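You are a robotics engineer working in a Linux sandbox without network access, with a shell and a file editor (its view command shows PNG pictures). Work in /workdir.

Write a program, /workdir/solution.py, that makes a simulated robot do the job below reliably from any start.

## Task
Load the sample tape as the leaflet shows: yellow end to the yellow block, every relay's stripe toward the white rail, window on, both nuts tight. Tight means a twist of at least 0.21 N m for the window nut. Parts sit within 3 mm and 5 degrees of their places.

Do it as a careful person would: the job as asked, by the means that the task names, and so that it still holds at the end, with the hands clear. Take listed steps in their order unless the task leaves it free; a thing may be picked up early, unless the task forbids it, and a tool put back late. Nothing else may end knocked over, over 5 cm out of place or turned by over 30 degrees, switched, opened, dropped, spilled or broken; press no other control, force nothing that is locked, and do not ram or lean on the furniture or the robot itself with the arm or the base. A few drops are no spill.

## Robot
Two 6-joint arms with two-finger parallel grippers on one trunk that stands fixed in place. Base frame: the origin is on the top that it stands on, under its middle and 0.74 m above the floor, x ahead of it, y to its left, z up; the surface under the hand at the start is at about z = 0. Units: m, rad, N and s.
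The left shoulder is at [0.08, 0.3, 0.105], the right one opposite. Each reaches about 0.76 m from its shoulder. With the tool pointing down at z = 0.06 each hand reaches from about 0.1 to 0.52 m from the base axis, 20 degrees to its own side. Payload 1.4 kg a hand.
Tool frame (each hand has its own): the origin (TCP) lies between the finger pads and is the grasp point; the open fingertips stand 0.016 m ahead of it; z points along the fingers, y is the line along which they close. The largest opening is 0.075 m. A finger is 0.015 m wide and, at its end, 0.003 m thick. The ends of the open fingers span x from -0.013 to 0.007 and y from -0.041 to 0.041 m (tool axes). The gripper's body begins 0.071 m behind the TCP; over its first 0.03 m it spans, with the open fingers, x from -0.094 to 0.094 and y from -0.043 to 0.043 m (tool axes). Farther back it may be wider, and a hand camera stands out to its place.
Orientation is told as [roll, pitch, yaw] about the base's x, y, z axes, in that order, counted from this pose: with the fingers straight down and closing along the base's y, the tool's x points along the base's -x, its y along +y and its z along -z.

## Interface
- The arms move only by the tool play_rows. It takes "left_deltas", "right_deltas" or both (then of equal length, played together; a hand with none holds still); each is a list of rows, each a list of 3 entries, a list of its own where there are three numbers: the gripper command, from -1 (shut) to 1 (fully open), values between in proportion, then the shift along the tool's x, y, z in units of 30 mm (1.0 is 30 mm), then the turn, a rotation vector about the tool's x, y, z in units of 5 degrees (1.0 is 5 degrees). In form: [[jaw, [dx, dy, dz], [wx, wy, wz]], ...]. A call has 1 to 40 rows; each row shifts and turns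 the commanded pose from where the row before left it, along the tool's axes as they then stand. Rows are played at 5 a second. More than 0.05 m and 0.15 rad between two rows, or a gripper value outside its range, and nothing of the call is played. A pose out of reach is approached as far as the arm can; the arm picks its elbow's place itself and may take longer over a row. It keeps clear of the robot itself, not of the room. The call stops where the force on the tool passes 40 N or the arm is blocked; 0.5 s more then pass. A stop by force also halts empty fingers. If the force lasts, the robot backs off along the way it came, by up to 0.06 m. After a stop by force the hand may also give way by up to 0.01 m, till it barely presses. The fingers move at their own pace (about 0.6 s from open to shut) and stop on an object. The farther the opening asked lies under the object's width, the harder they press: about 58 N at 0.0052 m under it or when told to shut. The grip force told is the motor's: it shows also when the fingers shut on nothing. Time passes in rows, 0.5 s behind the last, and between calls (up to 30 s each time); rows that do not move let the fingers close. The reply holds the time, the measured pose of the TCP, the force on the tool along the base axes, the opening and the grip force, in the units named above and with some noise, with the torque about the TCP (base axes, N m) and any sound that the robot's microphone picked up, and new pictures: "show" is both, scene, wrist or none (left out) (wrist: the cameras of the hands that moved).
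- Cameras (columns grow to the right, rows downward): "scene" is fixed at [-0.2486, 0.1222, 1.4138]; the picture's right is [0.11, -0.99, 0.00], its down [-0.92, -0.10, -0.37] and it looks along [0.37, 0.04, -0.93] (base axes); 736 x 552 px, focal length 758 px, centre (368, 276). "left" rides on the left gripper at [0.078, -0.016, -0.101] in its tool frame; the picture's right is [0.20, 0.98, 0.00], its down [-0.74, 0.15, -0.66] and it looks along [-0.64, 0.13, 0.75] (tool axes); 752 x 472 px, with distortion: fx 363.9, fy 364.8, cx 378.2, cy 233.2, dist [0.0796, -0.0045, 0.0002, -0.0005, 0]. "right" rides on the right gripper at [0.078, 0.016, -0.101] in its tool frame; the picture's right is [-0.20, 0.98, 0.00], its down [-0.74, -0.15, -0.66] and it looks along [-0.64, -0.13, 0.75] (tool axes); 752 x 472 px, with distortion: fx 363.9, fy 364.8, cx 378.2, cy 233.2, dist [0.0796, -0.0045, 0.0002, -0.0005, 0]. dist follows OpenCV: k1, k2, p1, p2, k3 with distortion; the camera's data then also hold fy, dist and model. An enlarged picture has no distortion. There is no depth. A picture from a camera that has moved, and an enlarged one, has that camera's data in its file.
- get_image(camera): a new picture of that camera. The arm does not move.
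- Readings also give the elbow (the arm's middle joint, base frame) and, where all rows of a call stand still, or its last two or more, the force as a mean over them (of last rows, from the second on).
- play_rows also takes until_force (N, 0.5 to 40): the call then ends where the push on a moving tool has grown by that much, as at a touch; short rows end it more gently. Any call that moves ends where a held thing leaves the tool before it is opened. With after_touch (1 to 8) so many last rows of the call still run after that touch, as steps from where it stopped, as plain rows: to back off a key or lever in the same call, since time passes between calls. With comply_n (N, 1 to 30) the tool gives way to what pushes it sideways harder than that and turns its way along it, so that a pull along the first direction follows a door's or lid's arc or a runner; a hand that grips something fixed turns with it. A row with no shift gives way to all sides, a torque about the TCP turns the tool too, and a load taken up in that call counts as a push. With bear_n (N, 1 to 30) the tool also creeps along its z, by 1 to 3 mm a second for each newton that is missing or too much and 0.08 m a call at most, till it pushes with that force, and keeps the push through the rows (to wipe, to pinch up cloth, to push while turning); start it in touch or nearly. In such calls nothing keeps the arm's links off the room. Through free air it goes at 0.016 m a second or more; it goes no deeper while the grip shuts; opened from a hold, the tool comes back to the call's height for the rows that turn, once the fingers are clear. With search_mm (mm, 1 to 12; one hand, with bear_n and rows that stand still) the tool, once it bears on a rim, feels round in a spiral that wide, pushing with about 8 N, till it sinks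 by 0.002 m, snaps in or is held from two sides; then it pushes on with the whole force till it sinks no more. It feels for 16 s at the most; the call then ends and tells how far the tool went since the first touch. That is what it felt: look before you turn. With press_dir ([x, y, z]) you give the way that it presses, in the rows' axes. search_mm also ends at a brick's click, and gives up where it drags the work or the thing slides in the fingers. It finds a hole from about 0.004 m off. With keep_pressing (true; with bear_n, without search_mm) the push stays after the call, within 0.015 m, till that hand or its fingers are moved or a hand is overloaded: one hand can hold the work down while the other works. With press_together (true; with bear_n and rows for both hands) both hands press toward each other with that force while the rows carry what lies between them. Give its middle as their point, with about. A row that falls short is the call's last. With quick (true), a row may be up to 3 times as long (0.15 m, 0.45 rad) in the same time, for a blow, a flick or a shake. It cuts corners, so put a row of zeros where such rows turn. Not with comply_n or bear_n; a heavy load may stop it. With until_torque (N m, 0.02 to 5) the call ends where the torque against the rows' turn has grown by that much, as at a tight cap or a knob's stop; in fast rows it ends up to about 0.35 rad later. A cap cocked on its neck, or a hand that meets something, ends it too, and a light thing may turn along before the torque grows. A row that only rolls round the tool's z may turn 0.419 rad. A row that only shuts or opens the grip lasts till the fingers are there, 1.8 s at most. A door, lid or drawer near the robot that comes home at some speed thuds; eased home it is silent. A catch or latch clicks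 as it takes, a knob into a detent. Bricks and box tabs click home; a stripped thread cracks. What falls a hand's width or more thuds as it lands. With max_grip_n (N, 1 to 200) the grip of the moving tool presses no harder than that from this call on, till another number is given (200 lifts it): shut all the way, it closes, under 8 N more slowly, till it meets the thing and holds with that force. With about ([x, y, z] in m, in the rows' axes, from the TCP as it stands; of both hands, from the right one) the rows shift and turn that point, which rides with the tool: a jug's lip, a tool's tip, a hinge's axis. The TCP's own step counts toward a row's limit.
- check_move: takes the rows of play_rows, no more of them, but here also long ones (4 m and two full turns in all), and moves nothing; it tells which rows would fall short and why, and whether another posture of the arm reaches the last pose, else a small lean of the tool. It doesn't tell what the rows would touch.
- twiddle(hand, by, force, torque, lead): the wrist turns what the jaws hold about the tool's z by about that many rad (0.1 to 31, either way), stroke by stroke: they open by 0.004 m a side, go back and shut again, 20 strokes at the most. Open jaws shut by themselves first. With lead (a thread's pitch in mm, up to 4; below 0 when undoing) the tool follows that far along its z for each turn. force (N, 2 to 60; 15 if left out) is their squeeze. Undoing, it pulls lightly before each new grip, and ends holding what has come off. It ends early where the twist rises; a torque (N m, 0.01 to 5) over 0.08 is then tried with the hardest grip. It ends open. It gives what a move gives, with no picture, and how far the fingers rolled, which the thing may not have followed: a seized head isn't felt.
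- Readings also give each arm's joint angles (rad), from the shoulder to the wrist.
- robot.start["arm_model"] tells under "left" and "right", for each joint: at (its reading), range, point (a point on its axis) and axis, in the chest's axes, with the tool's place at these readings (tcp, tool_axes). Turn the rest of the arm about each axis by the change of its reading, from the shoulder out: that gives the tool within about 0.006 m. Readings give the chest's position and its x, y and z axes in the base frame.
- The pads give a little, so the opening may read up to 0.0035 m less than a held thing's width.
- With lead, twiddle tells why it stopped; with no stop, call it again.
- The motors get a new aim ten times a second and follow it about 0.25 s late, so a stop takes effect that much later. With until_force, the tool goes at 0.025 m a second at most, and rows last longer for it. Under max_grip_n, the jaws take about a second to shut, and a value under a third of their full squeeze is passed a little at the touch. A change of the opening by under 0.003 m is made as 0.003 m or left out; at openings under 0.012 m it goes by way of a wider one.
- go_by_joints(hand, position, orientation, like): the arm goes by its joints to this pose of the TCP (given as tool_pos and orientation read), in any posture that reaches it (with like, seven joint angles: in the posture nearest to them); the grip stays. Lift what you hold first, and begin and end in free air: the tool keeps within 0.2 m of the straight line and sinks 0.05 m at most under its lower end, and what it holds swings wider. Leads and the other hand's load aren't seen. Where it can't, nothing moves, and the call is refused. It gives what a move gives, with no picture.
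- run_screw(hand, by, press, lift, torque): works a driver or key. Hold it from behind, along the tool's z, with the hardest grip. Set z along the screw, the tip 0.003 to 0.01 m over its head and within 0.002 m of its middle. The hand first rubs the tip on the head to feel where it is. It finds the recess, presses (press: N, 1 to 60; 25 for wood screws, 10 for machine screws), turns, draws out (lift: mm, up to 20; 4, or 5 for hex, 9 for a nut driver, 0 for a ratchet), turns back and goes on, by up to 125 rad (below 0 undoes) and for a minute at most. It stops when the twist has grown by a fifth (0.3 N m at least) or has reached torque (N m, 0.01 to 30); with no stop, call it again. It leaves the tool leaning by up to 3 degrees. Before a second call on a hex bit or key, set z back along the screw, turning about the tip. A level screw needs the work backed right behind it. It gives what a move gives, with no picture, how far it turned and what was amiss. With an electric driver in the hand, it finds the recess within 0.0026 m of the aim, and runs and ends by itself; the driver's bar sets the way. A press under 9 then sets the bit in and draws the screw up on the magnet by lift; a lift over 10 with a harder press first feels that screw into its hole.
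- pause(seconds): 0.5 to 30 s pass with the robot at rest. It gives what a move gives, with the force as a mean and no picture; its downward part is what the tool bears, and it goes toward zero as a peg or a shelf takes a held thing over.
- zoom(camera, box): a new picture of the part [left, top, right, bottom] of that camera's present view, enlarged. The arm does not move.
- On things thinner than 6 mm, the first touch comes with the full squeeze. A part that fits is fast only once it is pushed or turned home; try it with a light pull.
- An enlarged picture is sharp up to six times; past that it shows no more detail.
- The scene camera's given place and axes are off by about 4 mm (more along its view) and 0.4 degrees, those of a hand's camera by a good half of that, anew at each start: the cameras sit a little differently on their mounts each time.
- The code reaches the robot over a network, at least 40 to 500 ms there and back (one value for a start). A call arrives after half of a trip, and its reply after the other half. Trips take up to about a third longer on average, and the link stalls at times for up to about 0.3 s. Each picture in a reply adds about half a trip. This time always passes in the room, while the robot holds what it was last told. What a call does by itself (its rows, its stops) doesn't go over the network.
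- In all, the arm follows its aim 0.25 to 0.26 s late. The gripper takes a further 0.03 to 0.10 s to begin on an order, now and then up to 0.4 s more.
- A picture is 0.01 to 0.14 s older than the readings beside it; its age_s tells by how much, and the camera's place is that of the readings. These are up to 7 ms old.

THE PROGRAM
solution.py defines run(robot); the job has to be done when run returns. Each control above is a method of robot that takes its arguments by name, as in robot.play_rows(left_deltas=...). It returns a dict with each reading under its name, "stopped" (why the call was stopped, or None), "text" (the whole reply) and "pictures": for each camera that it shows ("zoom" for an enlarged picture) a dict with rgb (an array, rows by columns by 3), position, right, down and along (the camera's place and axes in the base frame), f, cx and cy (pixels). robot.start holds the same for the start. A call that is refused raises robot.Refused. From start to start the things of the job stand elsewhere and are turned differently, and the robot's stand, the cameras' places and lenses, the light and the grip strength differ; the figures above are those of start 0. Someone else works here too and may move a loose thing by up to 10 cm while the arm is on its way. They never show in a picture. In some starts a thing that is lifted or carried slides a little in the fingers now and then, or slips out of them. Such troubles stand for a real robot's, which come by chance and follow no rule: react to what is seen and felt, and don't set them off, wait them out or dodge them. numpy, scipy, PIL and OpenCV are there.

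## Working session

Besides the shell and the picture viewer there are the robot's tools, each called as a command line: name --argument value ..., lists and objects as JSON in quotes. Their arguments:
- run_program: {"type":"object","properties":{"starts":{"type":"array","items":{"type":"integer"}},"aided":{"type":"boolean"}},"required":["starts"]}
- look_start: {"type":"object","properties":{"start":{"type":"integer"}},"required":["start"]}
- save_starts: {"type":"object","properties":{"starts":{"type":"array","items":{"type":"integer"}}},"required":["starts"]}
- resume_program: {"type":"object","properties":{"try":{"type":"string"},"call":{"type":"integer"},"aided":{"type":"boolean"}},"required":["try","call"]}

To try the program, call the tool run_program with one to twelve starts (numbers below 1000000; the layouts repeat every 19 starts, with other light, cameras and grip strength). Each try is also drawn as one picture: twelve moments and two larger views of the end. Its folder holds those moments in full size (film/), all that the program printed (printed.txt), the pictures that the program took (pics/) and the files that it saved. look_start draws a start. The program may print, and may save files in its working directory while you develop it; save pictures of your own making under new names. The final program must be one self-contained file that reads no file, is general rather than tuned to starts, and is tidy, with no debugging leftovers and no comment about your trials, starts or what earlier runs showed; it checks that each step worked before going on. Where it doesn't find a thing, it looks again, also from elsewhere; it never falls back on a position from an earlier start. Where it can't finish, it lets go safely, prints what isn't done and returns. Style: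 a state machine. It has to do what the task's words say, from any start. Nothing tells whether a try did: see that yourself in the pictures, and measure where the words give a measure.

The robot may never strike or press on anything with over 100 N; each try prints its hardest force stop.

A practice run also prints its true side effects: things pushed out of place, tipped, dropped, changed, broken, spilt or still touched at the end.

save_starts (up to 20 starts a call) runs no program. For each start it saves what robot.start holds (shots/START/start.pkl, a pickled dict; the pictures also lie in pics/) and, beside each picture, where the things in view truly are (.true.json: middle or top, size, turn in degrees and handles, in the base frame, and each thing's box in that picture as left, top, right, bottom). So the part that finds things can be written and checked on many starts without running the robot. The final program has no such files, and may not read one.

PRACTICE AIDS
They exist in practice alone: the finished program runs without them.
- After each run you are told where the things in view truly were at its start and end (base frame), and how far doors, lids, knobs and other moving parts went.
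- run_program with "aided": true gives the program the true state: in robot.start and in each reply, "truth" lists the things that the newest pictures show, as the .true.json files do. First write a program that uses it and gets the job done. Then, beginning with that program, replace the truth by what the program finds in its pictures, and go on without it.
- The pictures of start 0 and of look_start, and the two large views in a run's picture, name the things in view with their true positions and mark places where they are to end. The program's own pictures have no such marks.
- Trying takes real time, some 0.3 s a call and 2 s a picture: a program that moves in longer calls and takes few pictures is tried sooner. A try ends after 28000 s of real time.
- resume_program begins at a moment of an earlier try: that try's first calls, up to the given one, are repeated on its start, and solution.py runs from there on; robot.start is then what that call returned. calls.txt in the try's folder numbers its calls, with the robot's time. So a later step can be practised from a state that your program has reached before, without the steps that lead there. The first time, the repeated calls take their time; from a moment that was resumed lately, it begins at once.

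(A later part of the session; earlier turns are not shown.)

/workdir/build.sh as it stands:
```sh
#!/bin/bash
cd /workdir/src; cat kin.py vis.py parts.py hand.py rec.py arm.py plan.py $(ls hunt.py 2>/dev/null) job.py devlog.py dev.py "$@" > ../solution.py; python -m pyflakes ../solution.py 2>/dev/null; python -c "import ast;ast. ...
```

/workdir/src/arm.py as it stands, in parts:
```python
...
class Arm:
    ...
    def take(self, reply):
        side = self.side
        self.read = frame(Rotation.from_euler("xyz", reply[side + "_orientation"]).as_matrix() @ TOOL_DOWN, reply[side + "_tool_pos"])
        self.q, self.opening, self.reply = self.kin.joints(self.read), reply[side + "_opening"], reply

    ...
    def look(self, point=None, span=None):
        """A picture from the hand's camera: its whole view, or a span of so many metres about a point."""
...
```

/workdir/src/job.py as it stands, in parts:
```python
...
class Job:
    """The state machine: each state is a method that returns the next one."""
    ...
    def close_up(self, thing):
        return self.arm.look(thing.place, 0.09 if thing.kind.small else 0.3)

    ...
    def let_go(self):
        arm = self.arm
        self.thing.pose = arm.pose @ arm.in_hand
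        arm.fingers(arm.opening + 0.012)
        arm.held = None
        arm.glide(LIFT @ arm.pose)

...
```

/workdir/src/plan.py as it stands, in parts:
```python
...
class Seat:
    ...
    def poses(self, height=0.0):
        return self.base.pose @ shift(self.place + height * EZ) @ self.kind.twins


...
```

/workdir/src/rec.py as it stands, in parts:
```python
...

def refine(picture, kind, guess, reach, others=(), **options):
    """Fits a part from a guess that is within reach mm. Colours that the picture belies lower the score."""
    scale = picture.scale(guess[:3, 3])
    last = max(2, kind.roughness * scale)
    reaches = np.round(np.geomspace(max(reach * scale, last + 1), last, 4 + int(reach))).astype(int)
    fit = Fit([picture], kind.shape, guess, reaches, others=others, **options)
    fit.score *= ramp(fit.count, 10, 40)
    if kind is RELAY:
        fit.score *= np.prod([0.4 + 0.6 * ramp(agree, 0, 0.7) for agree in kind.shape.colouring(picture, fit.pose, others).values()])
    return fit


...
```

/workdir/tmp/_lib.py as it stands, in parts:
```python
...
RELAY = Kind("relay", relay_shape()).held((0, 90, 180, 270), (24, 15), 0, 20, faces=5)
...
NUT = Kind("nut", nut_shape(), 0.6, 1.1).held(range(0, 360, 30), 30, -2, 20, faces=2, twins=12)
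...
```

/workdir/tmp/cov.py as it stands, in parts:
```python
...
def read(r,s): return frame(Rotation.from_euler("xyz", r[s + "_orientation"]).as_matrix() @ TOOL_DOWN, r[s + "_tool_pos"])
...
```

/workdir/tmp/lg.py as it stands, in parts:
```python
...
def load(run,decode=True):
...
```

```bash
cd /workdir && cat src/job.py src/devlog.py src/dev.py src/x1.py; cat tmp/show.py tmp/lg.py
```

```text
# ---------------------------------------------------------------- the job

class Job:
    """The state machine: each state is a method that returns the next one."""

    def __init__(self, robot):
        self.robot, self.room = robot, Room()
        self.arms = [Arm(robot, side, self.room) for side in ("left", "right")]
        self.arm = self.jig = self.seat = self.thing = self.plan = None
        self.seats = []

    def run(self):
        state = self.survey
        while state:
            LOG("state", name=state.__name__)
            state = state()

    def use(self, arm):
        """One arm works at a time while the other is parked."""
        if self.arm not in (None, arm):
            self.arm.travel(PARKED)
        self.arm = arm

    def loose(self, kind):
        seated = [seat.thing for seat in self.seats]
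        return [thing for thing in self.room.things if thing.kind is kind and thing not in seated]

    def beside(self, thing):
        """The things near a thing that may hide parts of it."""
        return [other for other in self.room.things[1:] if other is not thing
                and length(other.place - thing.place) < (other.kind.size + thing.kind.size) / 2 + 0.04]

    def close_up(self, thing):
        return self.arm.look(thing.place, 0.09 if thing.kind.small else 0.3)

    def choose(self):
        self.seat = next((seat for seat in self.seats if not seat.thing), None)
        if not self.seat:
            return self.finish
        self.thing = min(self.loose(self.seat.kind), key=lambda thing: -thing.place[1])
        return self.inspect

    def inspect(self):
        thing = self.thing
        distances = (0.19, 0.23, 0.28) if thing.kind.small else (0.26, 0.33)
        arm = min(self.arms, key=lambda arm: length(thing.place - arm.kin.base) - 0.1 * (arm is self.arm))
        T, q, flat = arm.viewpoints(thing.place, distances)
        distance = length(carry(T, arm.mount[:3, 3]) - thing.place)
        self.use(arm)
        arm.jaw = FULL_OPENING
        arm.travel(q[np.argmin(2 * np.abs(flat - 30 * DEG) + 0.4 * np.abs(q - arm.q).max(1) + 4 * distance)])
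        fit = recognise(self.close_up(thing), thing, self.beside(thing))
        LOG("fit", kind=thing.kind.name, pose=fit.pose, score=fit.score, step="inspect")
        if fit.score < thing.kind.belief:
            return self.search
        thing.pose = fit.pose
        return self.approach

    def approach(self):
        thing = self.thing
        self.plan = plan = Plan(self.arms, thing, self.seat)
        LOG("plan", side=plan.arm.side, choice=plan.choice, cost=plan.cost, rest=plan.rest)
        self.use(plan.arm)
        plan.arm.jaw = plan.width + FINGER_ROOM
        plan.arm.travel(thing.pose @ plan.grip @ BACK_OFF)
        fit = recognise(self.close_up(thing), thing, self.beside(thing))
        LOG("fit", kind=thing.kind.name, pose=fit.pose, score=fit.score, step="approach")
        if fit.score < thing.kind.belief:
            return self.inspect
        pose = min(fit.pose @ thing.kind.twins, key=lambda twin: apart(twin, thing.pose)[1])
        distance, angle = apart(pose, thing.pose)
        thing.pose = pose
        return self.grasp if distance < 0.012 and angle < 17 * DEG else self.approach

    def grasp(self):
        arm, thing, kind = self.arm, self.thing, self.thing.kind
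        goal = thing.pose @ self.plan.grip
        arm.settle(goal @ shift(-0.016 * EZ), 2 * MM, 5 * MM, 2 * DEG, 2)
        arm.settle(goal, 1.2 * MM, MM, 1.5 * DEG, 4)
        arm.in_hand = inverse(arm.pose) @ thing.pose
        arm.fingers(0.0, max_grip_n=kind.force)
        LOG("closed", opening=arm.opening, width=self.plan.width, force=arm.reply[arm.side + "_grasp_force"], off=twist(arm.in_hand @ self.plan.grip))
        if not -0.005 < arm.opening - self.plan.width < 0.003:
            raise Trouble("the %s is not between the fingers" % kind.name)
        arm.held = thing
        arm.in_hand[1, 3] = 0
        arm.glide(LIFT @ arm.pose)
        self.feel(self.close_up_held())
        return self.bring if self.plan.rest is None else self.set_down

    def close_up_held(self):
        self.thing.pose = self.arm.pose @ self.arm.in_hand
        return self.close_up(self.thing)

    def feel(self, picture):
        """Finds how the held thing sits in the fingers, where it may have slid or swung."""
        arm, thing = self.arm, self.thing
        options = dict(slack=(3 * MM, MM, 3 * MM, DEG, 3 * DEG, DEG), axes=arm.in_hand[:3, :3])
        guesses = picture.tool @ spin(EY, DEG * np.array([0, -5, 5, -11, 11, -18, 18]), PAD) @ arm.in_hand
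        fit = best_fit(picture, thing.kind, guesses[:1], 2, **options)
        if fit.score < 0.7:
            fit = best_fit(picture, thing.kind, [fit.pose] + [slid(picture, thing.kind, guess, 7) for guess in guesses], 3, **options)
        LOG("fit", kind=thing.kind.name, pose=fit.pose, score=fit.score, step="held", off=twist(inverse(picture.tool) @ fit.pose @ self.plan.grip))
        if fit.score < thing.kind.belief - 0.1:
            raise Trouble("the %s is not seen in the fingers" % thing.kind.name)
        thing.pose, arm.in_hand = fit.pose, inverse(picture.tool) @ fit.pose

    def let_go(self):
        arm = self.arm
        self.thing.pose = arm.pose @ arm.in_hand
        arm.fingers(arm.opening + 0.012)
        arm.held = None
        arm.glide(LIFT @ arm.pose)

    def set_down(self):
        arm = self.arm
        goal = self.plan.rest @ self.plan.grip
        goal[2, 3] -= self.thing.kind.foot(goal @ arm.in_hand)
        arm.travel(LIFT @ goal)
        arm.settle(shift(0.015 * EZ) @ goal, 3 * MM, 2 * MM, 2 * DEG, 2)
        arm.glide(shift(-0.004 * EZ) @ goal, 0.005)
        arm.lead = np.zeros(6)
        arm.glide(arm.pose)
        self.let_go()
        self.thing.pose = levelled(self.thing.pose)
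        return self.inspect

    def place_jig(self, pose):
        """Moves the jig, and what is seated in it, to where it was seen."""
        for seat in self.seats:
            if seat.thing:
                seat.thing.pose = pose @ inverse(self.jig.pose) @ seat.thing.pose
        self.jig.pose = pose

    def over(self, height):
        """The tool's pose that has the held thing so high over its seat."""
        return self.seat.poses(height)[self.plan.twin] @ inverse(self.arm.in_hand)

    def find_strip(self, picture, play):
        """Finds where the strip lies within the play that the jig gives it."""
        strip = self.seats[0].thing
        fit = refine(picture, STRIP, strip.pose, 2 * play / MM, [self.thing], slack=(play, play, 0.1 * MM, 0.05 * DEG, 0.05 * DEG, play / 0.15))
        LOG("fit", kind="strip", pose=fit.pose, score=fit.score, step="pockets", off=twist(inverse(self.jig.pose) @ fit.pose))
        if fit.score > 0.3:
            strip.pose = fit.pose

    def bring(self):
        """Carries the thing to the jig, and looks at that from beside the seat, where the thing does not hide it."""
        arm, jig = self.arm, self.jig
        above, across = self.over(self.seat.entry + 0.015), jig.pose[:3, 1]
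        across = across * np.sign(across @ rotate(above, arm.mount[:3, 3]))
        views = shift(np.outer((-0.05, 0.07, -0.03, 0), across)) @ above
        arm.travel(views[np.argmin(arm.hindrance(views) + np.arange(4))])
        self.feel(self.close_up_held())
        picture, flat = arm.look(), levelled(jig.pose)
        guesses = [flat] + [slid(picture, JIG, flat @ spin(EZ, a * DEG), 11, self.beside(jig)) for a in (0, -2, 2)]
        fit = best_fit(picture, JIG, guesses, 4, self.beside(jig), slack=[5 * MM] * 3 + [0.3 * DEG, 0.3 * DEG, 2 * DEG])
        LOG("fit", kind="jig", pose=fit.pose, score=fit.score, step="wide", others=[(o.kind.name, o.pose) for o in self.beside(jig)])
        if fit.score < JIG.belief:
            raise Trouble("the jig is not where it was")
        self.place_jig(fit.pose)
        if self.thing.kind is RELAY:
            self.find_strip(picture, MM)
        return self.insert

    def sight(self, anchor):
        """Finds the held thing and its seat in one picture; returns how far points of the thing are from their places."""
        picture, kind = self.close_up_held(), self.thing.kind
        self.feel(picture)
        fit = refine(picture, JIG, anchor, 2, self.beside(self.jig), slack=(0.7 * MM, 0.7 * MM, 0.2 * MM, 0.06 * DEG, 0.06 * DEG, 0.2 * DEG))
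        LOG("fit", kind="jig", pose=fit.pose, score=fit.score, step="site", off=twist(inverse(anchor) @ fit.pose), others=[(o.kind.name, o.pose) for o in self.beside(self.jig)])
        self.place_jig(fit.pose)
        if kind is RELAY:
            self.find_strip(picture, 0.5 * MM)
        off = inverse(self.seat.poses()[self.plan.twin]) @ self.thing.pose
        LOG("miss", off=twist(off), lead=self.arm.lead)
        foot = kind.hull * [1, 1, 0] + kind.shape.low[2] * EZ
        return carry(off, foot) - foot

    def insert(self):
        arm, seat, anchor = self.arm, self.seat, self.jig.pose
        fine = dict(side=0.4 * MM, height=1.5 * MM, angle=0.6 * MM / seat.kind.size, tries=3)
        arm.settle(self.over(seat.entry + 0.009), 0.8 * MM, 3 * MM, DEG, 2)
        for attempt in range(10):
            off = self.sight(anchor)
            if length(off[:, :2]).max() > (0.7 + 0.1 * attempt) * MM or off[:, 2].min() > seat.entry + 0.006:
                arm.settle(self.over(seat.entry + 0.0035), **fine)
                continue
            arm.lower(self.over(seat.entry - 0.006))
            if self.sight(anchor)[:, 2].max() < seat.entry - 0.002:
                arm.lower(self.over(seat.release - 0.001))
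                self.sight(anchor)
                return self.release
            arm.glide(self.over(seat.entry + 0.015))
            arm.glide(self.over(seat.entry + 0.006))
        raise Trouble("%s does not go into its place" % seat.name)

    def release(self):
        self.let_go()
        self.seat.thing, self.thing.pose = self.thing, self.seat.poses()[0]
        LOG("after")
        self.close_up(self.thing)
        return self.tighten if self.thing.kind is NUT else self.choose

    def finish(self):
        self.arm.travel(PARKED)


import pickle as _pickle, time as _time


class Logged:
    """Development only: records every call and reply."""
    def __init__(self, robot):
        self._r = robot; self.start = robot.start; self.Refused = robot.Refused
        self._f = open("log.pkl", "wb"); self._n = 0; self.truth = robot.start.get("truth"); self.time = 0
        self._put("start", {}, robot.start)

    def _put(self, name, kw, r):
        r = dict(r)
        if r.get("pictures"):
            r["pictures"] = {c: dict(p, rgb=cv2.imencode(".png", p["rgb"])[1]) for c, p in r["pictures"].items()}
        _pickle.dump((name, kw, r), self._f); self._f.flush()

    def note(self, what, **kw):
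        _pickle.dump(("note", dict(kw, what=what, call=self._n, time=self.time), {}), self._f); self._f.flush()

    def __getattr__(self, name):
        fn = getattr(self._r, name)
        def call(**kw):
            r = fn(**kw); self._n += 1
            self.truth = r.get("truth", self.truth); self.time = r.get("time", self.time)
            self._put(name, kw, r)
            return r
        return call


KINDS = {"tape jig": JIG, "carrier strip": STRIP, "relay": RELAY, "jig window": WINDOW, "window nut": NUT, "leaflet": LEAFLET}
def true_thing(t):
    k = KINDS[t["name"]]; c = np.array(t["centre"]); R = spin(EZ, t["yaw"] * DEG)
    off = {JIG: (0, 0, -c[2]), STRIP: (0, 0, -.0105), WINDOW: (0, 0, -.0125), LEAFLET: (0, -.0965, -c[2])}.get(k, (0, 0, 0))
    return Thing(k, shift(c) @ R @ shift(off))

def true_survey(self):
    robot, room, arms = self.robot, self.room, self.arms
    seen = []
    def gather():
        for t in robot.truth:
            if t["name"] in KINDS and not any(o["name"] == t["name"] and length(np.array(o["centre"]) - t["centre"]) < 0.01 for o in seen):
                seen.append(t); room.things.append(true_thing(t))
    gather(); pics = []
    for arm in arms: arm.travel(PARKED)
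    for arm in arms:
        mine = []
        for j1 in np.linspace(-81, 48, 6):
            arm.travel(DEG * np.array([j1, -16, 91, 80, 60, 109])); mine.append(arm.look()); gather()
        arm.travel(PARKED); arm.find_mount(mine); pics += mine
    self.jig = jig = [t for t in room.things if t.kind is JIG][0]
    sightings = []
    def sight(p):
        if len(Edges(p, jig.shape, jig.pose).index) > 350:
            f = best_fit(p, JIG, [slid(p, JIG, jig.pose @ spin(EZ, a * DEG), 50) for a in (-6, -3, 0, 3, 6)], 10)
            if f.score > 0.45: sightings.append((p, f, inverse(p.pose) @ f.pose))
    for p in pics: sight(p)
    calibrate(arms, sightings, jig)
    for arm in arms:
        self.use(arm)
        T, q, flat = arm.viewpoints(jig.place + 0.03 * EZ, (0.22, 0.3, 0.4))
        used = [pics[0].q]
        for k in range(5):
            far = np.min([length((q - u) * [1, 1, 1, 1.5, 1.5, 0.6]) for u in used], 0) - 3 * np.maximum(flat - 50 * DEG, 0)
            i = np.argmax(far); used.append(q[i])
            arm.travel(q[i]); sight(arm.look())
            calibrate(arms, sightings, jig)
    self.seats = [s for s in leaflet_steps(jig) if WANTED(s)]
    return self.choose

def true_search(self):
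    self.arm.look(); self.searches = getattr(self, "searches", 0) + 1
    c = [true_thing(t) for t in self.robot.truth if KINDS.get(t["name"]) is self.thing.kind]
    c = [t for t in c if all(length(o.place - t.place) > 0.02 for o in self.room.things if o is not self.thing)]
    if not c or self.searches > 4: raise Trouble("lost")
    self.thing.pose = min(c, key=lambda t: length(t.place - self.thing.place)).pose
    return self.inspect

_look = Arm.look
def logged_look(self, *a):
    p = _look(self, *a); LOG("picture", side=self.side, pose=p.pose, tool=p.tool, opening=p.opening, q=p.q, mount=self.mount); return p
Arm.look = logged_look

def run(robot):
    global LOG
    robot = Logged(robot); LOG = robot.note
    try:
        Job(robot).run()
    except Trouble as e:
        LOG("trouble", text=str(e)); print("TROUBLE", e)
Job.survey = true_survey; Job.search = true_search
WANTED = lambda s: s.kind is not RELAY or s.name in ("relay 1", "relay 4", "relay 8")
def tighten(self):
    LOG("stop"); return None
Job.tighten = tighten
"""python show.py RUNDIR [from_call [to_call]] : print the notes; module: overlays"""
from lg import *
np.set_printoptions(precision=1,suppress=True,linewidth=200,sign=' ')
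GAMMA=.7
def fmt(k,v):
    if k in('off','lead'): return '%s[%s|%s]'%(k,' '.join('%.1f'%x for x in v[:3]*1000),' '.join('%.1f'%x for x in np.degrees(v[3:])))
    if isinstance(v,np.ndarray) and v.shape==(4,4): return '%s(%.0f %.0f %.0f y%.0f t%.0f)'%(k if k!='pose' else '',*(v[:3,3]*1000),np.degrees(np.arctan2(v[1,0],v[0,0])),np.degrees(np.arccos(np.clip(v[2,2],-1,1))))
    if k in('opening','width'): return '%s=%.1f'%(k,v*1000)
    if isinstance(v,(float,np.floating)): return '%s=%.2f'%(k,v)
    if isinstance(v,tuple): return '%s=%s'%(k,tuple(int(x) for x in v))
    return str(v) if isinstance(v,str) else '%s=%s'%(k,v)
def rundir(a):
    return glob.glob('/workdir/runs/%03d_start%s'%(int(a.split('_')[0]),a.split('_')[1]))[0]
def show(run,a=0,b=10**6,calls=False):
    n=0
    for name,kw,r in load(run):
        if name not in('note','start'):
            n+=1
            if a<=n<=b and (r.get('stopped') or calls or name in('twiddle',) or 'ound' in r.get('text','')): print('   #%d'%n,name,r.get('stopped'),' | '.join(l for l in r['text'].split('\n') if not l.startswith(('left_','right_','chest','time','truth')))[:400])
        if name=='note' and a<=kw['call']<=b and kw['what']!='picture':
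            print(kw['call'],'%.0fs'%kw['time'],kw['what'] if kw['what'] not in('fit','state') else '',' '.join(fmt(k,v) for k,v in kw.items() if k not in('what','call','time','others')))
def overlays(run,calls,G,name='a',cols=3,scale=.68):
    K={k.name:k for k in G.values() if type(k).__name__=='Kind'}; ims=[]; n=0; P=None
    for nm,kw,r in load(run):
        if nm not in('note','start'):
            n+=1; P=None
            if r.get('pictures') and calls(n): P=G['Picture'](pic(r)); ims.append((255*(P.rgb/255.)**GAMMA).astype(np.uint8)); cv2.putText(ims[-1],str(n),(5,25),0,.9,(255,0,0),2); ci=0
        elif nm=='note' and P is not None:
            if kw['what']=='picture': P.pose=kw['pose']; P.tool=kw['tool']; G['hide_fingers'](P,kw['opening'])
            if kw['what']=='fit':
                oth=[type('T',(),dict(shape=K[k].shape,pose=p)) for k,p in kw.get('others',[])] or ([last] if ci and 'others' not in kw else [])
                draw(P,G['Edges'](P,K[kw['kind']].shape,kw['pose'],oth),[(255,0,255),(0,255,255),(255,255,0)][ci%3],ims[-1]); ci+=1
                last=type('T',(),dict(shape=K[kw['kind']].shape,pose=kw['pose']))
    sheet(ims,name,cols,scale)
if __name__=='__main__':
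    if sys.argv[1]=='-p':
        G=lib('kin','vis','parts','hand','rec'); s=sys.argv[3]
        want=(lambda n:int(s.split('-')[0])<=n<=int(s.split('-')[1])) if '-' in s else (lambda n:n in map(int,s.split(',')))
        overlays(rundir(sys.argv[2]),want,G,'a',*[f(x) for f,x in zip((int,float),sys.argv[4:])])
    else: show(rundir(sys.argv[1]),*map(int,sys.argv[2:]))
import pickle,cv2,numpy as np,glob,sys
sys.path.insert(0,'/workdir/src')
def load(run,decode=True):
    if isinstance(run,int): run=glob.glob(f'/workdir/runs/{run:03d}_*')[0]
    out=[]
    with open(run+'/log.pkl','rb') as f:
        while True:
            try: e=pickle.load(f)
            except Exception: break
            out.append(e)
    return out
def pic(r,c=None):
    p=r['pictures']; p=dict(p[c] if c else list(p.values())[0]); p['rgb']=cv2.imdecode(p['rgb'],1); return p
def tagged(log):
    d={};t=None
    for n,kw,r in log:
        if n=='note': t=kw['what']; d[t]=[]
        elif n in('get_image','zoom') and t: d[t].append(pic(r))
    return d
def sheet(ims,name,cols=2,scale=1):
    ims=[i[:,:,::-1] for i in ims]
    H=max(i.shape[0] for i in ims);W=max(i.shape[1] for i in ims)
    ims=[cv2.copyMakeBorder(i,0,H-i.shape[0],0,W-i.shape[1],0) for i in ims]
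    while len(ims)%cols: ims.append(ims[0]*0)
    s=np.vstack([np.hstack(ims[i:i+cols]) for i in range(0,len(ims),cols)])
    if scale!=1: s=cv2.resize(s,None,fx=scale,fy=scale,interpolation=cv2.INTER_AREA)
    cv2.imwrite('/workdir/tmp/'+name+'.png',s)
def lib(*names):
    g={}
    src=''.join(open(f'/workdir/src/{n}.py').read() for n in names)
    open('/workdir/tmp/_lib.py','w').write(src)
    import importlib,_lib; importlib.reload(_lib)
    return {k:v for k,v in vars(_lib).items() if not k.startswith('__')}
def draw(P,edges,col=(255,0,255),im=None):
    im=P.rgb.copy() if im is None else im
    for p in edges.pixels: cv2.circle(im,tuple(np.round(p*16).astype(int)),10,col,-1,cv2.LINE_AA,4)
    return im
def truth(i):
    import json
    out=[]
    for c in ('scene','left','right'):
        for t in json.load(open(f'/workdir/shots/{i%19}/pics/000_{c}.true.json'))['things']:
            if not any(o['name']==t['name'] and o['centre']==t['centre'] for o in out): out.append(t)
    return out
```

```bash
cd /workdir && python - <<'E'
import re
s=open('src/rec.py').read()
s=s.replace('''def refine(picture, kind, guess, reach, others=(), **options):
    """Fits a part from a guess that is within reach mm. Colours that the picture belies lower the score."""''','''def refine(picture, kind, guess, reach, others=(), lit=True, **options):
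    """Fits a part from a guess that is within reach mm. Out of the hand's shadow, wrong colours lower a relay's score."""''')
s=s.replace("    if kind is RELAY:\n        fit.score *= np.prod","    if kind is RELAY and lit:\n        fit.score *= np.prod")
open('src/rec.py','w').write(s)
s=open('src/job.py').read()
s=s.replace("axes=arm.in_hand[:3, :3])","axes=arm.in_hand[:3, :3], lit=False)")
open('src/job.py','w').write(s)
E
cat > src/x2.py <<'E'
Job.survey = true_survey; Job.search = true_search
WANTED = lambda s: s.kind is not RELAY
def release(self):
    if self.thing.kind is NUT:
        return self.tighten
    self.let_go()
    self.seat.thing, self.thing.pose = self.thing, self.seat.poses()[0]
    LOG("after")
    self.close_up(self.thing)
    return self.choose
Job.release = release
def tighten(self):
    arm = self.arm
    LOG("stop")
    for k in range(4):
        r = self.robot.twiddle(hand=arm.side, by=31, force=15, torque=0.3, lead=1.25)
        arm.take(r); print(r["text"].split("left_tool")[0][:600], arm.read[:3, 3])
        arm.look(self.thing.place, 0.1)
    return None
Job.tighten = tighten
E
./build.sh x2.py
```

```text
(no output)
```

run_program --starts '[0,12,2]' --aided true

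```text
start 0: the program ran to its end; ended at 187 s after 119 calls; force stops 0; side effects: w carrier is still touched; picture: runs/014_start0/film.png
truly, at the start (base frame, m): tape jig middle [0.289, 0.244, 0.029], turned -88.0 degrees; carrier strip middle [0.194, 0.507, 0.017], turned -171.0 degrees; relay middle [0.452, 0.246, 0.009], turned 6.0 degrees; relay middle [0.462, 0.1, 0.009], turned 103.0 degrees; relay middle [0.409, -0.258, 0.009], turned -9.0 degrees; relay middle [0.297, -0.176, 0.017], turned -4.0 degrees; relay middle [0.224, 0.07, 0.014], turned -2.0 degrees; relay middle [0.363, -0.042, 0.017], turned -94.0 degrees; relay middle [0.365, -0.108, 0.017], turned -166.0 degrees; relay middle [0.471, -0.015, 0.017], turned 173.0 degrees; jig window middle [0.261, 0.612, 0.021], turned 7.0 degrees; window nut middle [0.464, 0.193, 0.009], turned 117.0 degrees; window nut middle [0.291, -0.296, 0.009], turned -154.0 degrees; leaflet middle [0.607, 0.222, 0.133], turned -91.0 degrees; relay kit board middle [0.354, -0.075, 0.004], turned -88.0 degrees; window kit board middle [0.351, 0.543, 0.004], turned -88.0 degrees
truly, at the end (base frame, m): tape jig middle [0.289, 0.244, 0.029], turned -88.0 degrees; carrier strip middle [0.288, 0.244, 0.049], turned -88.0 degrees; relay middle [0.452, 0.246, 0.009], turned 6.0 degrees; relay middle [0.462, 0.1, 0.009], turned 103.0 degrees; relay middle [0.409, -0.258, 0.009], turned -9.0 degrees; relay middle [0.297, -0.176, 0.017], turned -4.0 degrees; relay middle [0.224, 0.07, 0.014], turned -2.0 degrees; relay middle [0.363, -0.042, 0.017], turned -94.0 degrees; relay middle [0.365, -0.108, 0.017], turned -166.0 degrees; relay middle [0.471, -0.015, 0.017], turned 173.0 degrees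; jig window middle [0.261, 0.612, 0.021], turned 7.0 degrees; window nut middle [0.464, 0.193, 0.009], turned 117.0 degrees; window nut middle [0.291, -0.296, 0.009], turned -154.0 degrees; leaflet middle [0.607, 0.222, 0.133], turned -91.0 degrees; window kit board middle [0.351, 0.543, 0.004], turned -88.0 degrees; relay kit board middle [0.354, -0.075, 0.004], turned -88.0 degrees
TROUBLE the strip does not go into its place

start 12: the program ran to its end; ended at 444 s after 179 calls; force stops 0; side effects: w jig is still touched; w window is still touched; picture: runs/014_start12/film.png
truly, at the start (base frame, m): tape jig middle [0.319, 0.144, 0.029], turned -91.0 degrees; carrier strip middle [0.239, 0.466, 0.019], turned -13.0 degrees; relay middle [0.199, 0.018, 0.009], turned 146.0 degrees; relay middle [0.238, -0.133, 0.017], turned -53.0 degrees; relay middle [0.412, -0.315, 0.017], turned -164.0 degrees; relay middle [0.285, -0.279, 0.017], turned -6.0 degrees; relay middle [0.421, 0.016, 0.009], turned 169.0 degrees; relay middle [0.355, -0.147, 0.017], turned -96.0 degrees; relay middle [0.355, -0.213, 0.017], turned -168.0 degrees; relay middle [0.623, -0.185, 0.009], turned 149.0 degrees; jig window middle [0.434, 0.331, 0.021], turned -85.0 degrees; window nut middle [0.532, -0.169, 0.009], turned -69.0 degrees; window nut middle [0.178, -0.149, 0.009], turned -4.0 degrees; relay kit board middle [0.345, -0.18, 0.004], turned -90.0 degrees; window kit board middle [0.346, 0.448, 0.004], turned -90.0 degrees; leaflet middle [0.598, 0.165, 0.133], turned -87.0 degrees
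truly, at the end (base frame, m): tape jig middle [0.319, 0.144, 0.029], turned -91.0 degrees; carrier strip middle [0.319, 0.143, 0.027], turned -91.0 degrees; relay middle [0.199, 0.018, 0.009], turned 146.0 degrees; relay middle [0.238, -0.133, 0.017], turned -53.0 degrees; relay middle [0.412, -0.315, 0.017], turned -164.0 degrees; relay middle [0.285, -0.279, 0.017], turned -6.0 degrees; relay middle [0.421, 0.016, 0.009], turned 169.0 degrees; relay middle [0.355, -0.147, 0.017], turned -96.0 degrees; relay middle [0.355, -0.213, 0.017], turned -168.0 degrees; relay middle [0.623, -0.185, 0.009], turned 149.0 degrees; jig window middle [0.319, 0.143, 0.05], turned -92.0 degrees; window nut middle [0.532, -0.169, 0.009], turned -69.0 degrees; window nut middle [0.322, 0.266, 0.055], turned 65.0 degrees; window kit board middle [0.346, 0.448, 0.004], turned -90.0 degrees; leaflet middle [0.598, 0.165, 0.133], turned -87.0 degrees; relay kit board middle [0.345, -0.18, 0.004], turned -90.0 degrees
time: 325.1
 [0.3231 0.2676 0.0676]
time: 388.6
 [0.3254 0.2676 0.0589]
time: 434.7
 [0.3274 0.2674 0.0545]
time: 444.1
 [0.3286 0.2675 0.0542]

start 2: the program ran to its end; ended at 120 s after 44 calls; force stops 0; side effects: none; picture: runs/014_start2/film.png
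truly, at the start (base frame, m): tape jig middle [0.29, 0.13, 0.029], turned -90.0 degrees; carrier strip middle [0.173, 0.416, 0.011], turned -81.0 degrees; relay middle [0.205, 0.115, 0.009], turned 68.0 degrees; relay middle [0.553, -0.238, 0.009], turned -26.0 degrees; relay middle [0.192, -0.248, 0.008], turned 40.0 degrees; relay middle [0.285, -0.279, 0.017], turned -6.0 degrees; relay middle [0.21, -0.018, 0.008], turned 85.0 degrees; relay middle [0.355, -0.147, 0.017], turned -96.0 degrees; relay middle [0.355, -0.213, 0.017], turned -168.0 degrees; relay middle [0.407, -0.305, 0.017], turned -134.0 degrees; jig window middle [0.389, 0.445, 0.021], turned -87.0 degrees; window nut middle [0.14, -0.135, 0.009], turned -60.0 degrees; window nut middle [0.297, -0.156, 0.017], turned -46.0 degrees; relay kit board middle [0.345, -0.18, 0.004], turned -90.0 degrees; window kit board middle [0.324, 0.465, 0.004], turned -77.0 degrees; leaflet middle [0.596, 0.118, 0.133], turned -90.0 degrees
truly, at the end (base frame, m): tape jig middle [0.29, 0.13, 0.029], turned -90.0 degrees; carrier strip middle [0.173, 0.416, 0.011], turned -81.0 degrees; relay middle [0.205, 0.115, 0.009], turned 68.0 degrees; relay middle [0.553, -0.238, 0.009], turned -26.0 degrees; relay middle [0.192, -0.248, 0.008], turned 40.0 degrees; relay middle [0.285, -0.279, 0.017], turned -6.0 degrees; relay middle [0.21, -0.018, 0.008], turned 85.0 degrees; relay middle [0.355, -0.147, 0.017], turned -96.0 degrees; relay middle [0.355, -0.213, 0.017], turned -168.0 degrees; relay middle [0.407, -0.305, 0.017], turned -134.0 degrees; jig window middle [0.389, 0.445, 0.021], turned -87.0 degrees; window nut middle [0.14, -0.135, 0.009], turned -60.0 degrees; window nut middle [0.297, -0.156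, 0.017], turned -46.0 degrees; window kit board middle [0.324, 0.465, 0.004], turned -77.0 degrees; relay kit board middle [0.345, -0.18, 0.004], turned -90.0 degrees; leaflet middle [0.596, 0.118, 0.133], turned -90.0 degrees
TROUBLE the right arm stopped: out of reach
```

```bash
cd /workdir/tmp && python show.py 14_12 60 | cut -c1-420; python show.py 14_2 30 | cut -c1-300; python show.py 14_0 35 75 | cut -c1-200
```

```text
65 146s closed opening=43.7 width=44.0 force=9.80 off[-0.2 -0.3 -1.2|0.5 -0.1 0.3]
67 147s  strip (240 464 36 y-12 t1) score=0.90 held off[1.0 0.1 -1.6|0.2 0.0 0.3]
67 147s  bring
69 151s  strip (377 146 55 y-90 t1) score=0.94 held off[0.9 0.1 -1.6|0.3 0.0 0.4]
70 151s  jig (325 148 -0 y-91 t1) score=0.65 wide
70 151s  insert
73 154s  strip (325 148 42 y-91 t0) score=0.93 held off[0.9 0.1 -1.6|0.4 0.0 0.3]
73 154s  jig (325 148 -0 y-91 t1) score=0.53 site off[0.1 -0.2 -0.0|-0.0 -0.0 -0.1]
73 154s miss off[-0.4 0.4 26.3|-0.9 -0.1 -0.2] lead[-0.8 -0.3 0.0|0.0 0.0 0.0]
78 158s  strip (324 148 39 y-90 t1) score=0.93 held off[0.9 0.1 -1.6|0.4 0.0 0.3]
78 158s  jig (325 147 0 y-91 t1) score=0.60 site off[0.4 0.0 0.0|-0.0 -0.0 -0.1]
78 158s miss off[-0.6 -0.4 22.8|-0.0 0.2 0.2] lead[-0.7 0.5 4.1|0.1 -1.0 -0.2]
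83 161s  strip (324 147 40 y-91 t1) score=0.93 held off[0.9 0.1 -1.6|0.5 0.0 0.3]
83 161s  jig (325 148 -0 y-91 t1) score=0.56 site off[0.1 0.0 0.0|-0.0 0.0 -0.1]
83 161s miss off[0.3 -0.1 24.1|0.2 0.0 0.1] lead[-0.4 0.1 4.1|0.0 -0.6 -0.4]
85 163s  strip (326 147 33 y-91 t3) score=0.92 held off[1.4 0.0 -1.6|0.1 -2.9 0.3]
85 163s  jig (325 148 -0 y-91 t1) score=0.62 site off[0.2 -0.0 -0.0|0.0 0.0 0.0]
85 163s miss off[0.8 1.3 17.4|1.0 -3.1 -0.1] lead[-0.4 0.1 -3.0|0.0 -0.6 -0.4]
88 165s  strip (326 148 42 y-91 t2) score=0.93 held off[1.4 0.0 -1.6|-0.0 -3.0 0.3]
88 165s  jig (325 148 -0 y-91 t1) score=0.58 site off[0.1 0.0 -0.0|0.0 0.0 -0.0]
88 165s miss off[-0.5 2.0 26.2|0.8 -0.9 -0.2] lead[-0.4 0.1 -3.0|0.0 -0.6 -0.4]
93 168s  strip (324 147 39 y-91 t0) score=0.93 held off[1.4 0.0 -1.6|-0.1 -3.0 0.3]
93 168s  jig (324 148 -0 y-91 t1) score=0.58 site off[0.2 -0.2 0.0|0.0 -0.0 -0.1]
93 168s miss off[-0.0 0.1 22.7|-0.1 0.1 0.1] lead[-0.6 -1.8 0.5|0.7 -0.1 -0.1]
95 170s  strip (326 145 35 y-91 t1) score=0.93 held off[1.4 -0.0 -1.6|-0.1 -2.9 0.3]
95 170s  jig (325 148 -0 y-91 t1) score=0.57 site off[0.1 -0.2 -0.0|0.0 0.0 0.0]
95 170s miss off[2.5 1.7 18.8|0.4 -0.1 -0.2] lead[-0.6 -1.8 -3.0|0.7 -0.1 -0.1]
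98 172s  strip (325 145 41 y-91 t1) score=0.93 held off[1.4 0.0 -1.6|-0.2 -2.9 0.3]
98 172s  jig (325 148 -0 y-91 t1) score=0.56 site off[0.1 0.1 0.0|-0.0 -0.0 -0.1]
98 172s miss off[2.5 0.4 24.9|0.1 0.2 -0.1] lead[-0.6 -1.8 -3.0|0.7 -0.1 -0.1]
103 176s  strip (324 147 37 y-91 t1) score=0.93 held off[1.4 0.0 -1.6|-0.1 -2.9 0.3]
103 176s  jig (324 148 -0 y-91 t1) score=0.62 site off[-0.1 -0.3 -0.0|-0.0 0.0 -0.0]
103 176s miss off[0.3 0.3 20.8|-0.1 0.2 0.1] lead[-1.4 2.0 -3.0|0.2 -0.0 -0.1]
105 177s  strip (324 148 29 y-91 t1) score=0.91 held off[1.4 -0.0 -1.6|-0.2 -2.9 0.3]
105 177s  jig (325 148 -0 y-91 t1) score=0.61 site off[-0.2 0.1 0.0|-0.0 0.0 -0.0]
105 177s miss off[-0.3 -0.0 12.6|0.2 0.0 -0.0] lead[-1.4 2.0 -3.0|0.2 -0.0 -0.1]
107 179s  strip (325 147 16 y-91 t1) score=0.90 held off[1.4 0.0 -1.6|-0.2 -3.0 0.3]
107 179s  jig (325 148 0 y-91 t1) score=0.71 site off[-0.0 0.0 0.1|-0.0 0.0 -0.1]
107 179s miss off[0.7 0.7 0.0|0.6 -0.3 0.0] lead[-1.4 2.0 -3.0|0.2 -0.0 -0.1]
107 179s  release
109 181s after 
110 181s  choose
110 181s  inspect
112 183s  window (437 337 10 y-85 t0) score=0.81 inspect
112 183s  approach
112 183s plan left choice=(0, 2, 23) cost=0.16 rest=None
114 189s  window (438 335 7 y-85 t0) score=0.82 approach
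114 189s  grasp
120 196s closed opening=21.1 width=22.0 force=25.50 off[-0.4 -0.1 -0.7|0.4 -0.0 -0.0]
122 197s  window (434 334 27 y-85 t2) score=0.80 held off[-1.2 0.0 -1.6|0.2 0.4 0.2]
122 197s  bring
124 200s  window (374 148 69 y-91 t1) score=0.79 held off[-1.2 0.0 -1.6|0.1 0.3 0.2]
125 200s  jig (325 147 -0 y-91 t0) score=0.71 wide
125 200s  insert
128 203s  window (325 147 67 y-91 t0) score=0.76 held off[-1.2 0.2 -1.4|0.1 0.2 0.2]
128 203s  jig (324 146 -0 y-91 t0) score=0.65 site off[0.4 -0.1 0.1|-0.0 0.0 -0.1]
128 203s miss off[-0.4 0.5 29.5|-0.2 -0.3 -0.0] lead[0.0 0.0 3.5|-0.0 -0.8 0.2]
133 206s  window (324 147 63 y-91 t0) score=0.76 held off[-1.2 0.1 -1.4|0.1 0.2 0.3]
133 206s  jig (324 147 -0 y-91 t0) score=0.66 site off[0.3 -0.2 0.0|-0.0 -0.0 -0.0]
133 206s miss off[-0.1 -0.1 25.6|-0.1 0.1 0.1] lead[0.1 -1.2 3.5|0.0 -1.1 -0.1]
135 208s  window (324 147 49 y-91 t0) score=0.78 held off[-1.2 0.1 -1.5|0.1 0.2 0.2]
135 208s  jig (324 147 -0 y-91 t0) score=0.66 site off[0.1 -0.5 -0.1|-0.0 0.0 -0.0]
135 208s miss off[0.1 -0.0 12.3|0.4 -0.1 0.2] lead[0.1 -1.2 -3.0|0.0 -1.1 -0.1]
137 210s  window (324 146 38 y-91 t1) score=0.69 held off[-1.2 0.1 -1.6|0.0 0.6 0.2]
137 210s  jig (324 146 -0 y-91 t0) score=0.59 site off[0.7 -0.8 -0.1|0.0 -0.0 -0.0]
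137 210s miss off[0.3 -0.1 0.8|0.6 0.1 0.0] lead[0.1 -1.2 -3.0|0.0 -1.1 -0.1]
137 210s  release
139 212s after 
140 212s  choose
140 212s  inspect
143 220s  nut (183 -147 9 y-0 t0) score=0.86 inspect
143 220s  approach
143 220s plan left choice=(0, 6, 0) cost=0.50 rest=None
146 232s  nut (186 -146 11 y-0 t0) score=0.89 approach
146 232s  grasp
154 240s closed opening=28.6 width=30.0 force=16.20 off[-0.2 2.6 -2.1|0.2 0.7 0.4]
156 242s  nut (186 -142 37 y-0 t1) score=0.85 held off[-1.4 -0.1 1.3|-0.1 -0.1 0.4]
156 242s  bring
158 246s  nut (375 264 81 y89 t1) score=0.86 held off[-1.1 -0.1 0.9|-0.2 0.2 0.4]
159 246s  jig (326 148 -0 y-91 t0) score=0.71 wide
159 246s  insert
163 250s  nut (326 271 76 y90 t1) score=0.93 held off[-1.1 -0.1 1.0|-0.1 0.0 0.4]
163 250s  jig (325 148 -0 y-91 t0) score=0.44 site off[-0.2 -0.6 -0.0|0.0 -0.0 -0.1]
163 250s miss off[0.4 0.5 24.2|0.7 0.0 0.2] lead[0.1 -2.6 0.0|0.0 0.0 0.0]
167 253s  nut (326 270 72 y89 t1) score=0.93 held off[-1.1 -0.1 1.0|-0.1 0.1 0.4]
167 253s  jig (325 148 -0 y-91 t0) score=0.68 site off[-0.0 -0.6 -0.0|0.0 -0.0 -0.0]
167 253s miss off[0.1 0.2 20.5|0.5 0.1 0.0] lead[-0.9 0.0 0.0|0.0 0.0 0.0]
169 254s  nut (326 270 62 y89 t0) score=0.93 held off[-1.0 -0.2 0.8|-0.1 0.3 0.4]
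169 254s  jig (325 148 -0 y-91 t0) score=0.71 site off[0.5 -0.7 -0.0|0.0 -0.0 -0.0]
169 254s miss off[0.2 0.1 10.6|0.0 -0.1 0.0] lead[-0.9 0.0 -3.0|0.0 0.0 0.0]
171 255s  nut (326 269 62 y89 t0) score=0.93 held off[-1.0 -0.2 0.8|-0.2 0.3 0.4]
171 255s  jig (325 147 -0 y-91 t0) score=0.67 site off[1.1 -0.7 -0.0|0.0 0.0 -0.1]
171 255s miss off[0.1 0.2 10.4|-0.1 -0.1 -0.0] lead[-0.9 0.0 -3.0|0.0 0.0 0.0]
171 255s  release
171 255s  tighten
171 255s stop 
   #172 twiddle None fingers rolled: 9.774 | strokes: 4
   #174 twiddle None fingers rolled: 9.599 | strokes: 4
   #176 twiddle the twist at the wrist rose to the torque asked for fingers rolled: 0.0 | strokes: 2 | stopped: the twist at the wrist rose to the torque asked for
   #178 twiddle the jaws are shut, and hold nothing fingers rolled: 0.0 | strokes: 0 | stopped: the jaws are shut, and hold nothing
44 120s trouble the right arm stopped: out of reach
52 119s  choose
52 119s  inspect
55 128s  strip (195 508 8 y-171 t3) score=0.93 inspect
55 128s  approach
55 128s plan left choice=(0, 1, 0) cost=0.15 rest=None
57 134s  strip (196 508 8 y-171 t3) score=0.87 approach
57 134s  grasp
61 140s closed opening=43.7 width=44.0 force=7.50 off[-0.6 -0.4 0.1|0.6 0.2 0.0]
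63 141s  strip (193 505 35 y-171 t3) score=0.87 held off[-0.5 0.1 -0.3|0.5 0.1 0.1]
63 141s  bring
65 147s  strip (240 245 53 y-89 t0) score=0.83 held off[-0.5 0.1 -0.3|0.4 0.5 0.0]
66 147s  jig (288 245 -0 y-89 t0) score=0.67 wide
66 147s  insert
70 150s  strip (287 245 42 y-89 t1) score=0.84 held off[-0.5 0.1 -0.2|0.3 0.4 -0.0]
70 150s  jig (288 245 -0 y-89 t0) score=0.60 site off[0.0 -0.4 0.0|-0.0 0.0 -0.0]
70 150s miss off[-0.3 -0.8 26.4|-0.9 0.3 -0.1] lead[3.7 -1.3 0.0|0.0 0.0 0.0]
75 154s  strip (287 245 38 y-89 t0) score=0.84 held off[-0.5 0.1 -0.2|0.2 0.2 0.0]
75 154s  jig (288 245 -0 y-89 t0) score=0.56 site off[-0.1 -0.4 0.0|-0.0 -0.0 0.0]
75 154s miss off[-0.2 -0.7 21.9|-0.3 0.4 -0.1] lead[-0.4 -0.4 1.7|-0.6 -0.2 0.2]
```

```bash
cd /workdir/tmp && python show.py -p 14_12 169-179 3 0.66; python - <<'E'
from lg import *
n=0
for name,kw,r in load('/workdir/runs/014_start12'):
    if name not in('note','start'):
        n+=1
        if n in (170,172,174,176,178): print(n,name,{k:v for k,v in kw.items() if 'deltas' not in k}); print('   ',' | '.join(l for l in r['text'].split('\n') if not l.startswith(('right','chest','truth')))[:900])
n=0
for name,kw,r in load('/workdir/runs/014_start2'):
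    if name not in('note','start'):
        n+=1
        if n==44: print(r['text'][:1500]); print(kw)
E
cat ../runs/014_start12/printed.txt | head -30; ls ../runs/014_start12
```

```text
170 play_rows {}
    time: 255.3 | left_tool_pos: [0.317, 0.2703, 0.076] | left_orientation: [-0.036, -0.017, -1.478] | left_contact_force: [-0.5, -0.3, -0.2] | left_wrist_torque: [0.01, 0.02, 0.0] | left_opening: 0.0286 | left_grasp_force: 16.4 | left_joint angles: [0.257, 0.042, 0.0, 1.976, 1.154, 1.541, -1.222] | left_elbow: [0.0898, 0.2921, 0.369] | left joints allow a turn about the tool's z of: [0.698, -3.491]
172 twiddle {'hand': 'left', 'by': 31, 'force': 15, 'torque': 0.3, 'lead': 1.25}
    time: 325.1 | left_tool_pos: [0.3231, 0.2676, 0.0676] | left_orientation: [-0.044, -0.04, -1.754] | left_contact_force: [0.1, -0.4, 0.4] | left_mean force: [0.48, 0.11, -0.08] | left_wrist_torque: [-0.01, 0.02, 0.0] | left_opening: 0.0745 | left_grasp_force: 0.2 | left_joint angles: [0.26, 0.04, 0.0, 2.011, 1.133, 1.527, -1.496] | left_elbow: [0.0891, 0.2918, 0.369] | fingers rolled: 9.774 | strokes: 4
174 twiddle {'hand': 'left', 'by': 31, 'force': 15, 'torque': 0.3, 'lead': 1.25}
    time: 388.6 | left_tool_pos: [0.3254, 0.2676, 0.0589] | left_orientation: [-0.049, -0.032, -1.848] | left_contact_force: [1.1, 0.2, 0.4] | left_mean force: [0.0, -0.11, 0.88] | left_wrist_torque: [-0.01, 0.03, -0.01] | left_opening: 0.0746 | left_grasp_force: 0.0 | left_joint angles: [0.267, 0.049, 0.0, 2.037, 1.105, 1.541, -1.581] | left_elbow: [0.0919, 0.291, 0.3691] | fingers rolled: 9.599 | strokes: 4
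176 twiddle {'hand': 'left', 'by': 31, 'force': 15, 'torque': 0.3, 'lead': 1.25}
    time: 434.7 | left_tool_pos: [0.3274, 0.2674, 0.0545] | left_orientation: [0.042, 0.012, 1.264] | left_contact_force: [1.1, 0.0, -0.1] | left_mean force: [1.1, 0.34, 0.31] | left_wrist_torque: [0.04, 0.01, 0.0] | left_opening: 0.075 | left_grasp_force: 0.0 | left_joint angles: [-0.031, 0.113, 0.0, 1.993, 1.079, 1.573, 1.23] | left_elbow: [0.1101, 0.3022, 0.3669] | fingers rolled: 0.0 | strokes: 2 | stopped: the twist at the wrist rose to the torque asked for
178 twiddle {'hand': 'left', 'by': 31, 'force': 15, 'torque': 0.3, 'lead': 1.25}
    time: 444.1 | left_tool_pos: [0.3286, 0.2675, 0.0542] | left_orientation: [0.036, 0.014, 1.266] | left_contact_force: [-0.1, -0.2, -0.6] | left_mean force: [0.21, 0.04, -0.19] | left_wrist_torque: [0.02, -0.01, 0.08] | left_opening: 0.0594 | left_grasp_force: 13.2 | left_joint angles: [-0.033, 0.113, 0.0, 1.993, 1.075, 1.569, 1.232] | left_elbow: [0.1101, 0.3022, 0.3669] | fingers rolled: 0.0 | strokes: 0 | stopped: the jaws are shut, and hold nothing
time: 119.8
left_tool_pos: [0.3035, 0.383, 0.2854]
left_orientation: [-0.631, 0.175, 1.646]
left_contact_force: [-0.2, 1.0, 1.5]
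left_wrist_torque: [0.04, -0.02, 0.0]
left_opening: 0.0751
left_grasp_force: 0.1
left_joint angles: [-0.789, -0.279, 0.0, 1.6, 1.401, 1.056, 1.026]
left_elbow: [0.0231, 0.2621, 0.3589]
right_tool_pos: [0.2004, 0.1394, 0.196]
right_orientation: [0.178, 0.679, -2.791]
right_contact_force: [-0.8, -1.2, -0.7]
right_wrist_torque: [0.0, 0.06, -0.05]
right_opening: 0.0751
right_grasp_force: 0.3
right_joint angles: [1.567, 0.592, 0.0, 1.038, 1.45, 2.265, -1.885]
right_elbow: [0.0611, -0.133, 0.3239]
right hand out of reach, approached as far as the arm can: row 2 (row 2: the arm would meet the other arm; short by 0.004 m and 0.017 rad)
right joints allow a turn about the tool's z of: [0.0, -0.175]
chest position: [0.0001, -0.0, 0.1048]
chest axes: [[1.0, 0.0, 0.0], [0.0, 1.0, 0.0], [0.0, 0.0, 1.0]]
{'right_deltas': [[1.0, [-0.5445697101300347, -0.5460460226003175, -0.39067084086463494], [0.24884905430995147, 0.35396980043822623, -1.3720672178494884]], [1.0, [-0.5101940561890432, -0.5863296230572436, -0.41924632159826103], [0.23802709951917989, 0.38089350526156107, -1.3627000178542947]], [1.0, [0.0, 0.0, 0.0], [0.0, 0.0, 0.0]]]}
time: 325.1
 [0.3231 0.2676 0.0676]
time: 388.6
 [0.3254 0.2676 0.0589]
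time: 434.7
 [0.3274 0.2674 0.0545]
time: 444.1
 [0.3286 0.2675 0.0542]
calls.txt
film
film.png
log.pkl
pics
printed.txt
solution.py
```

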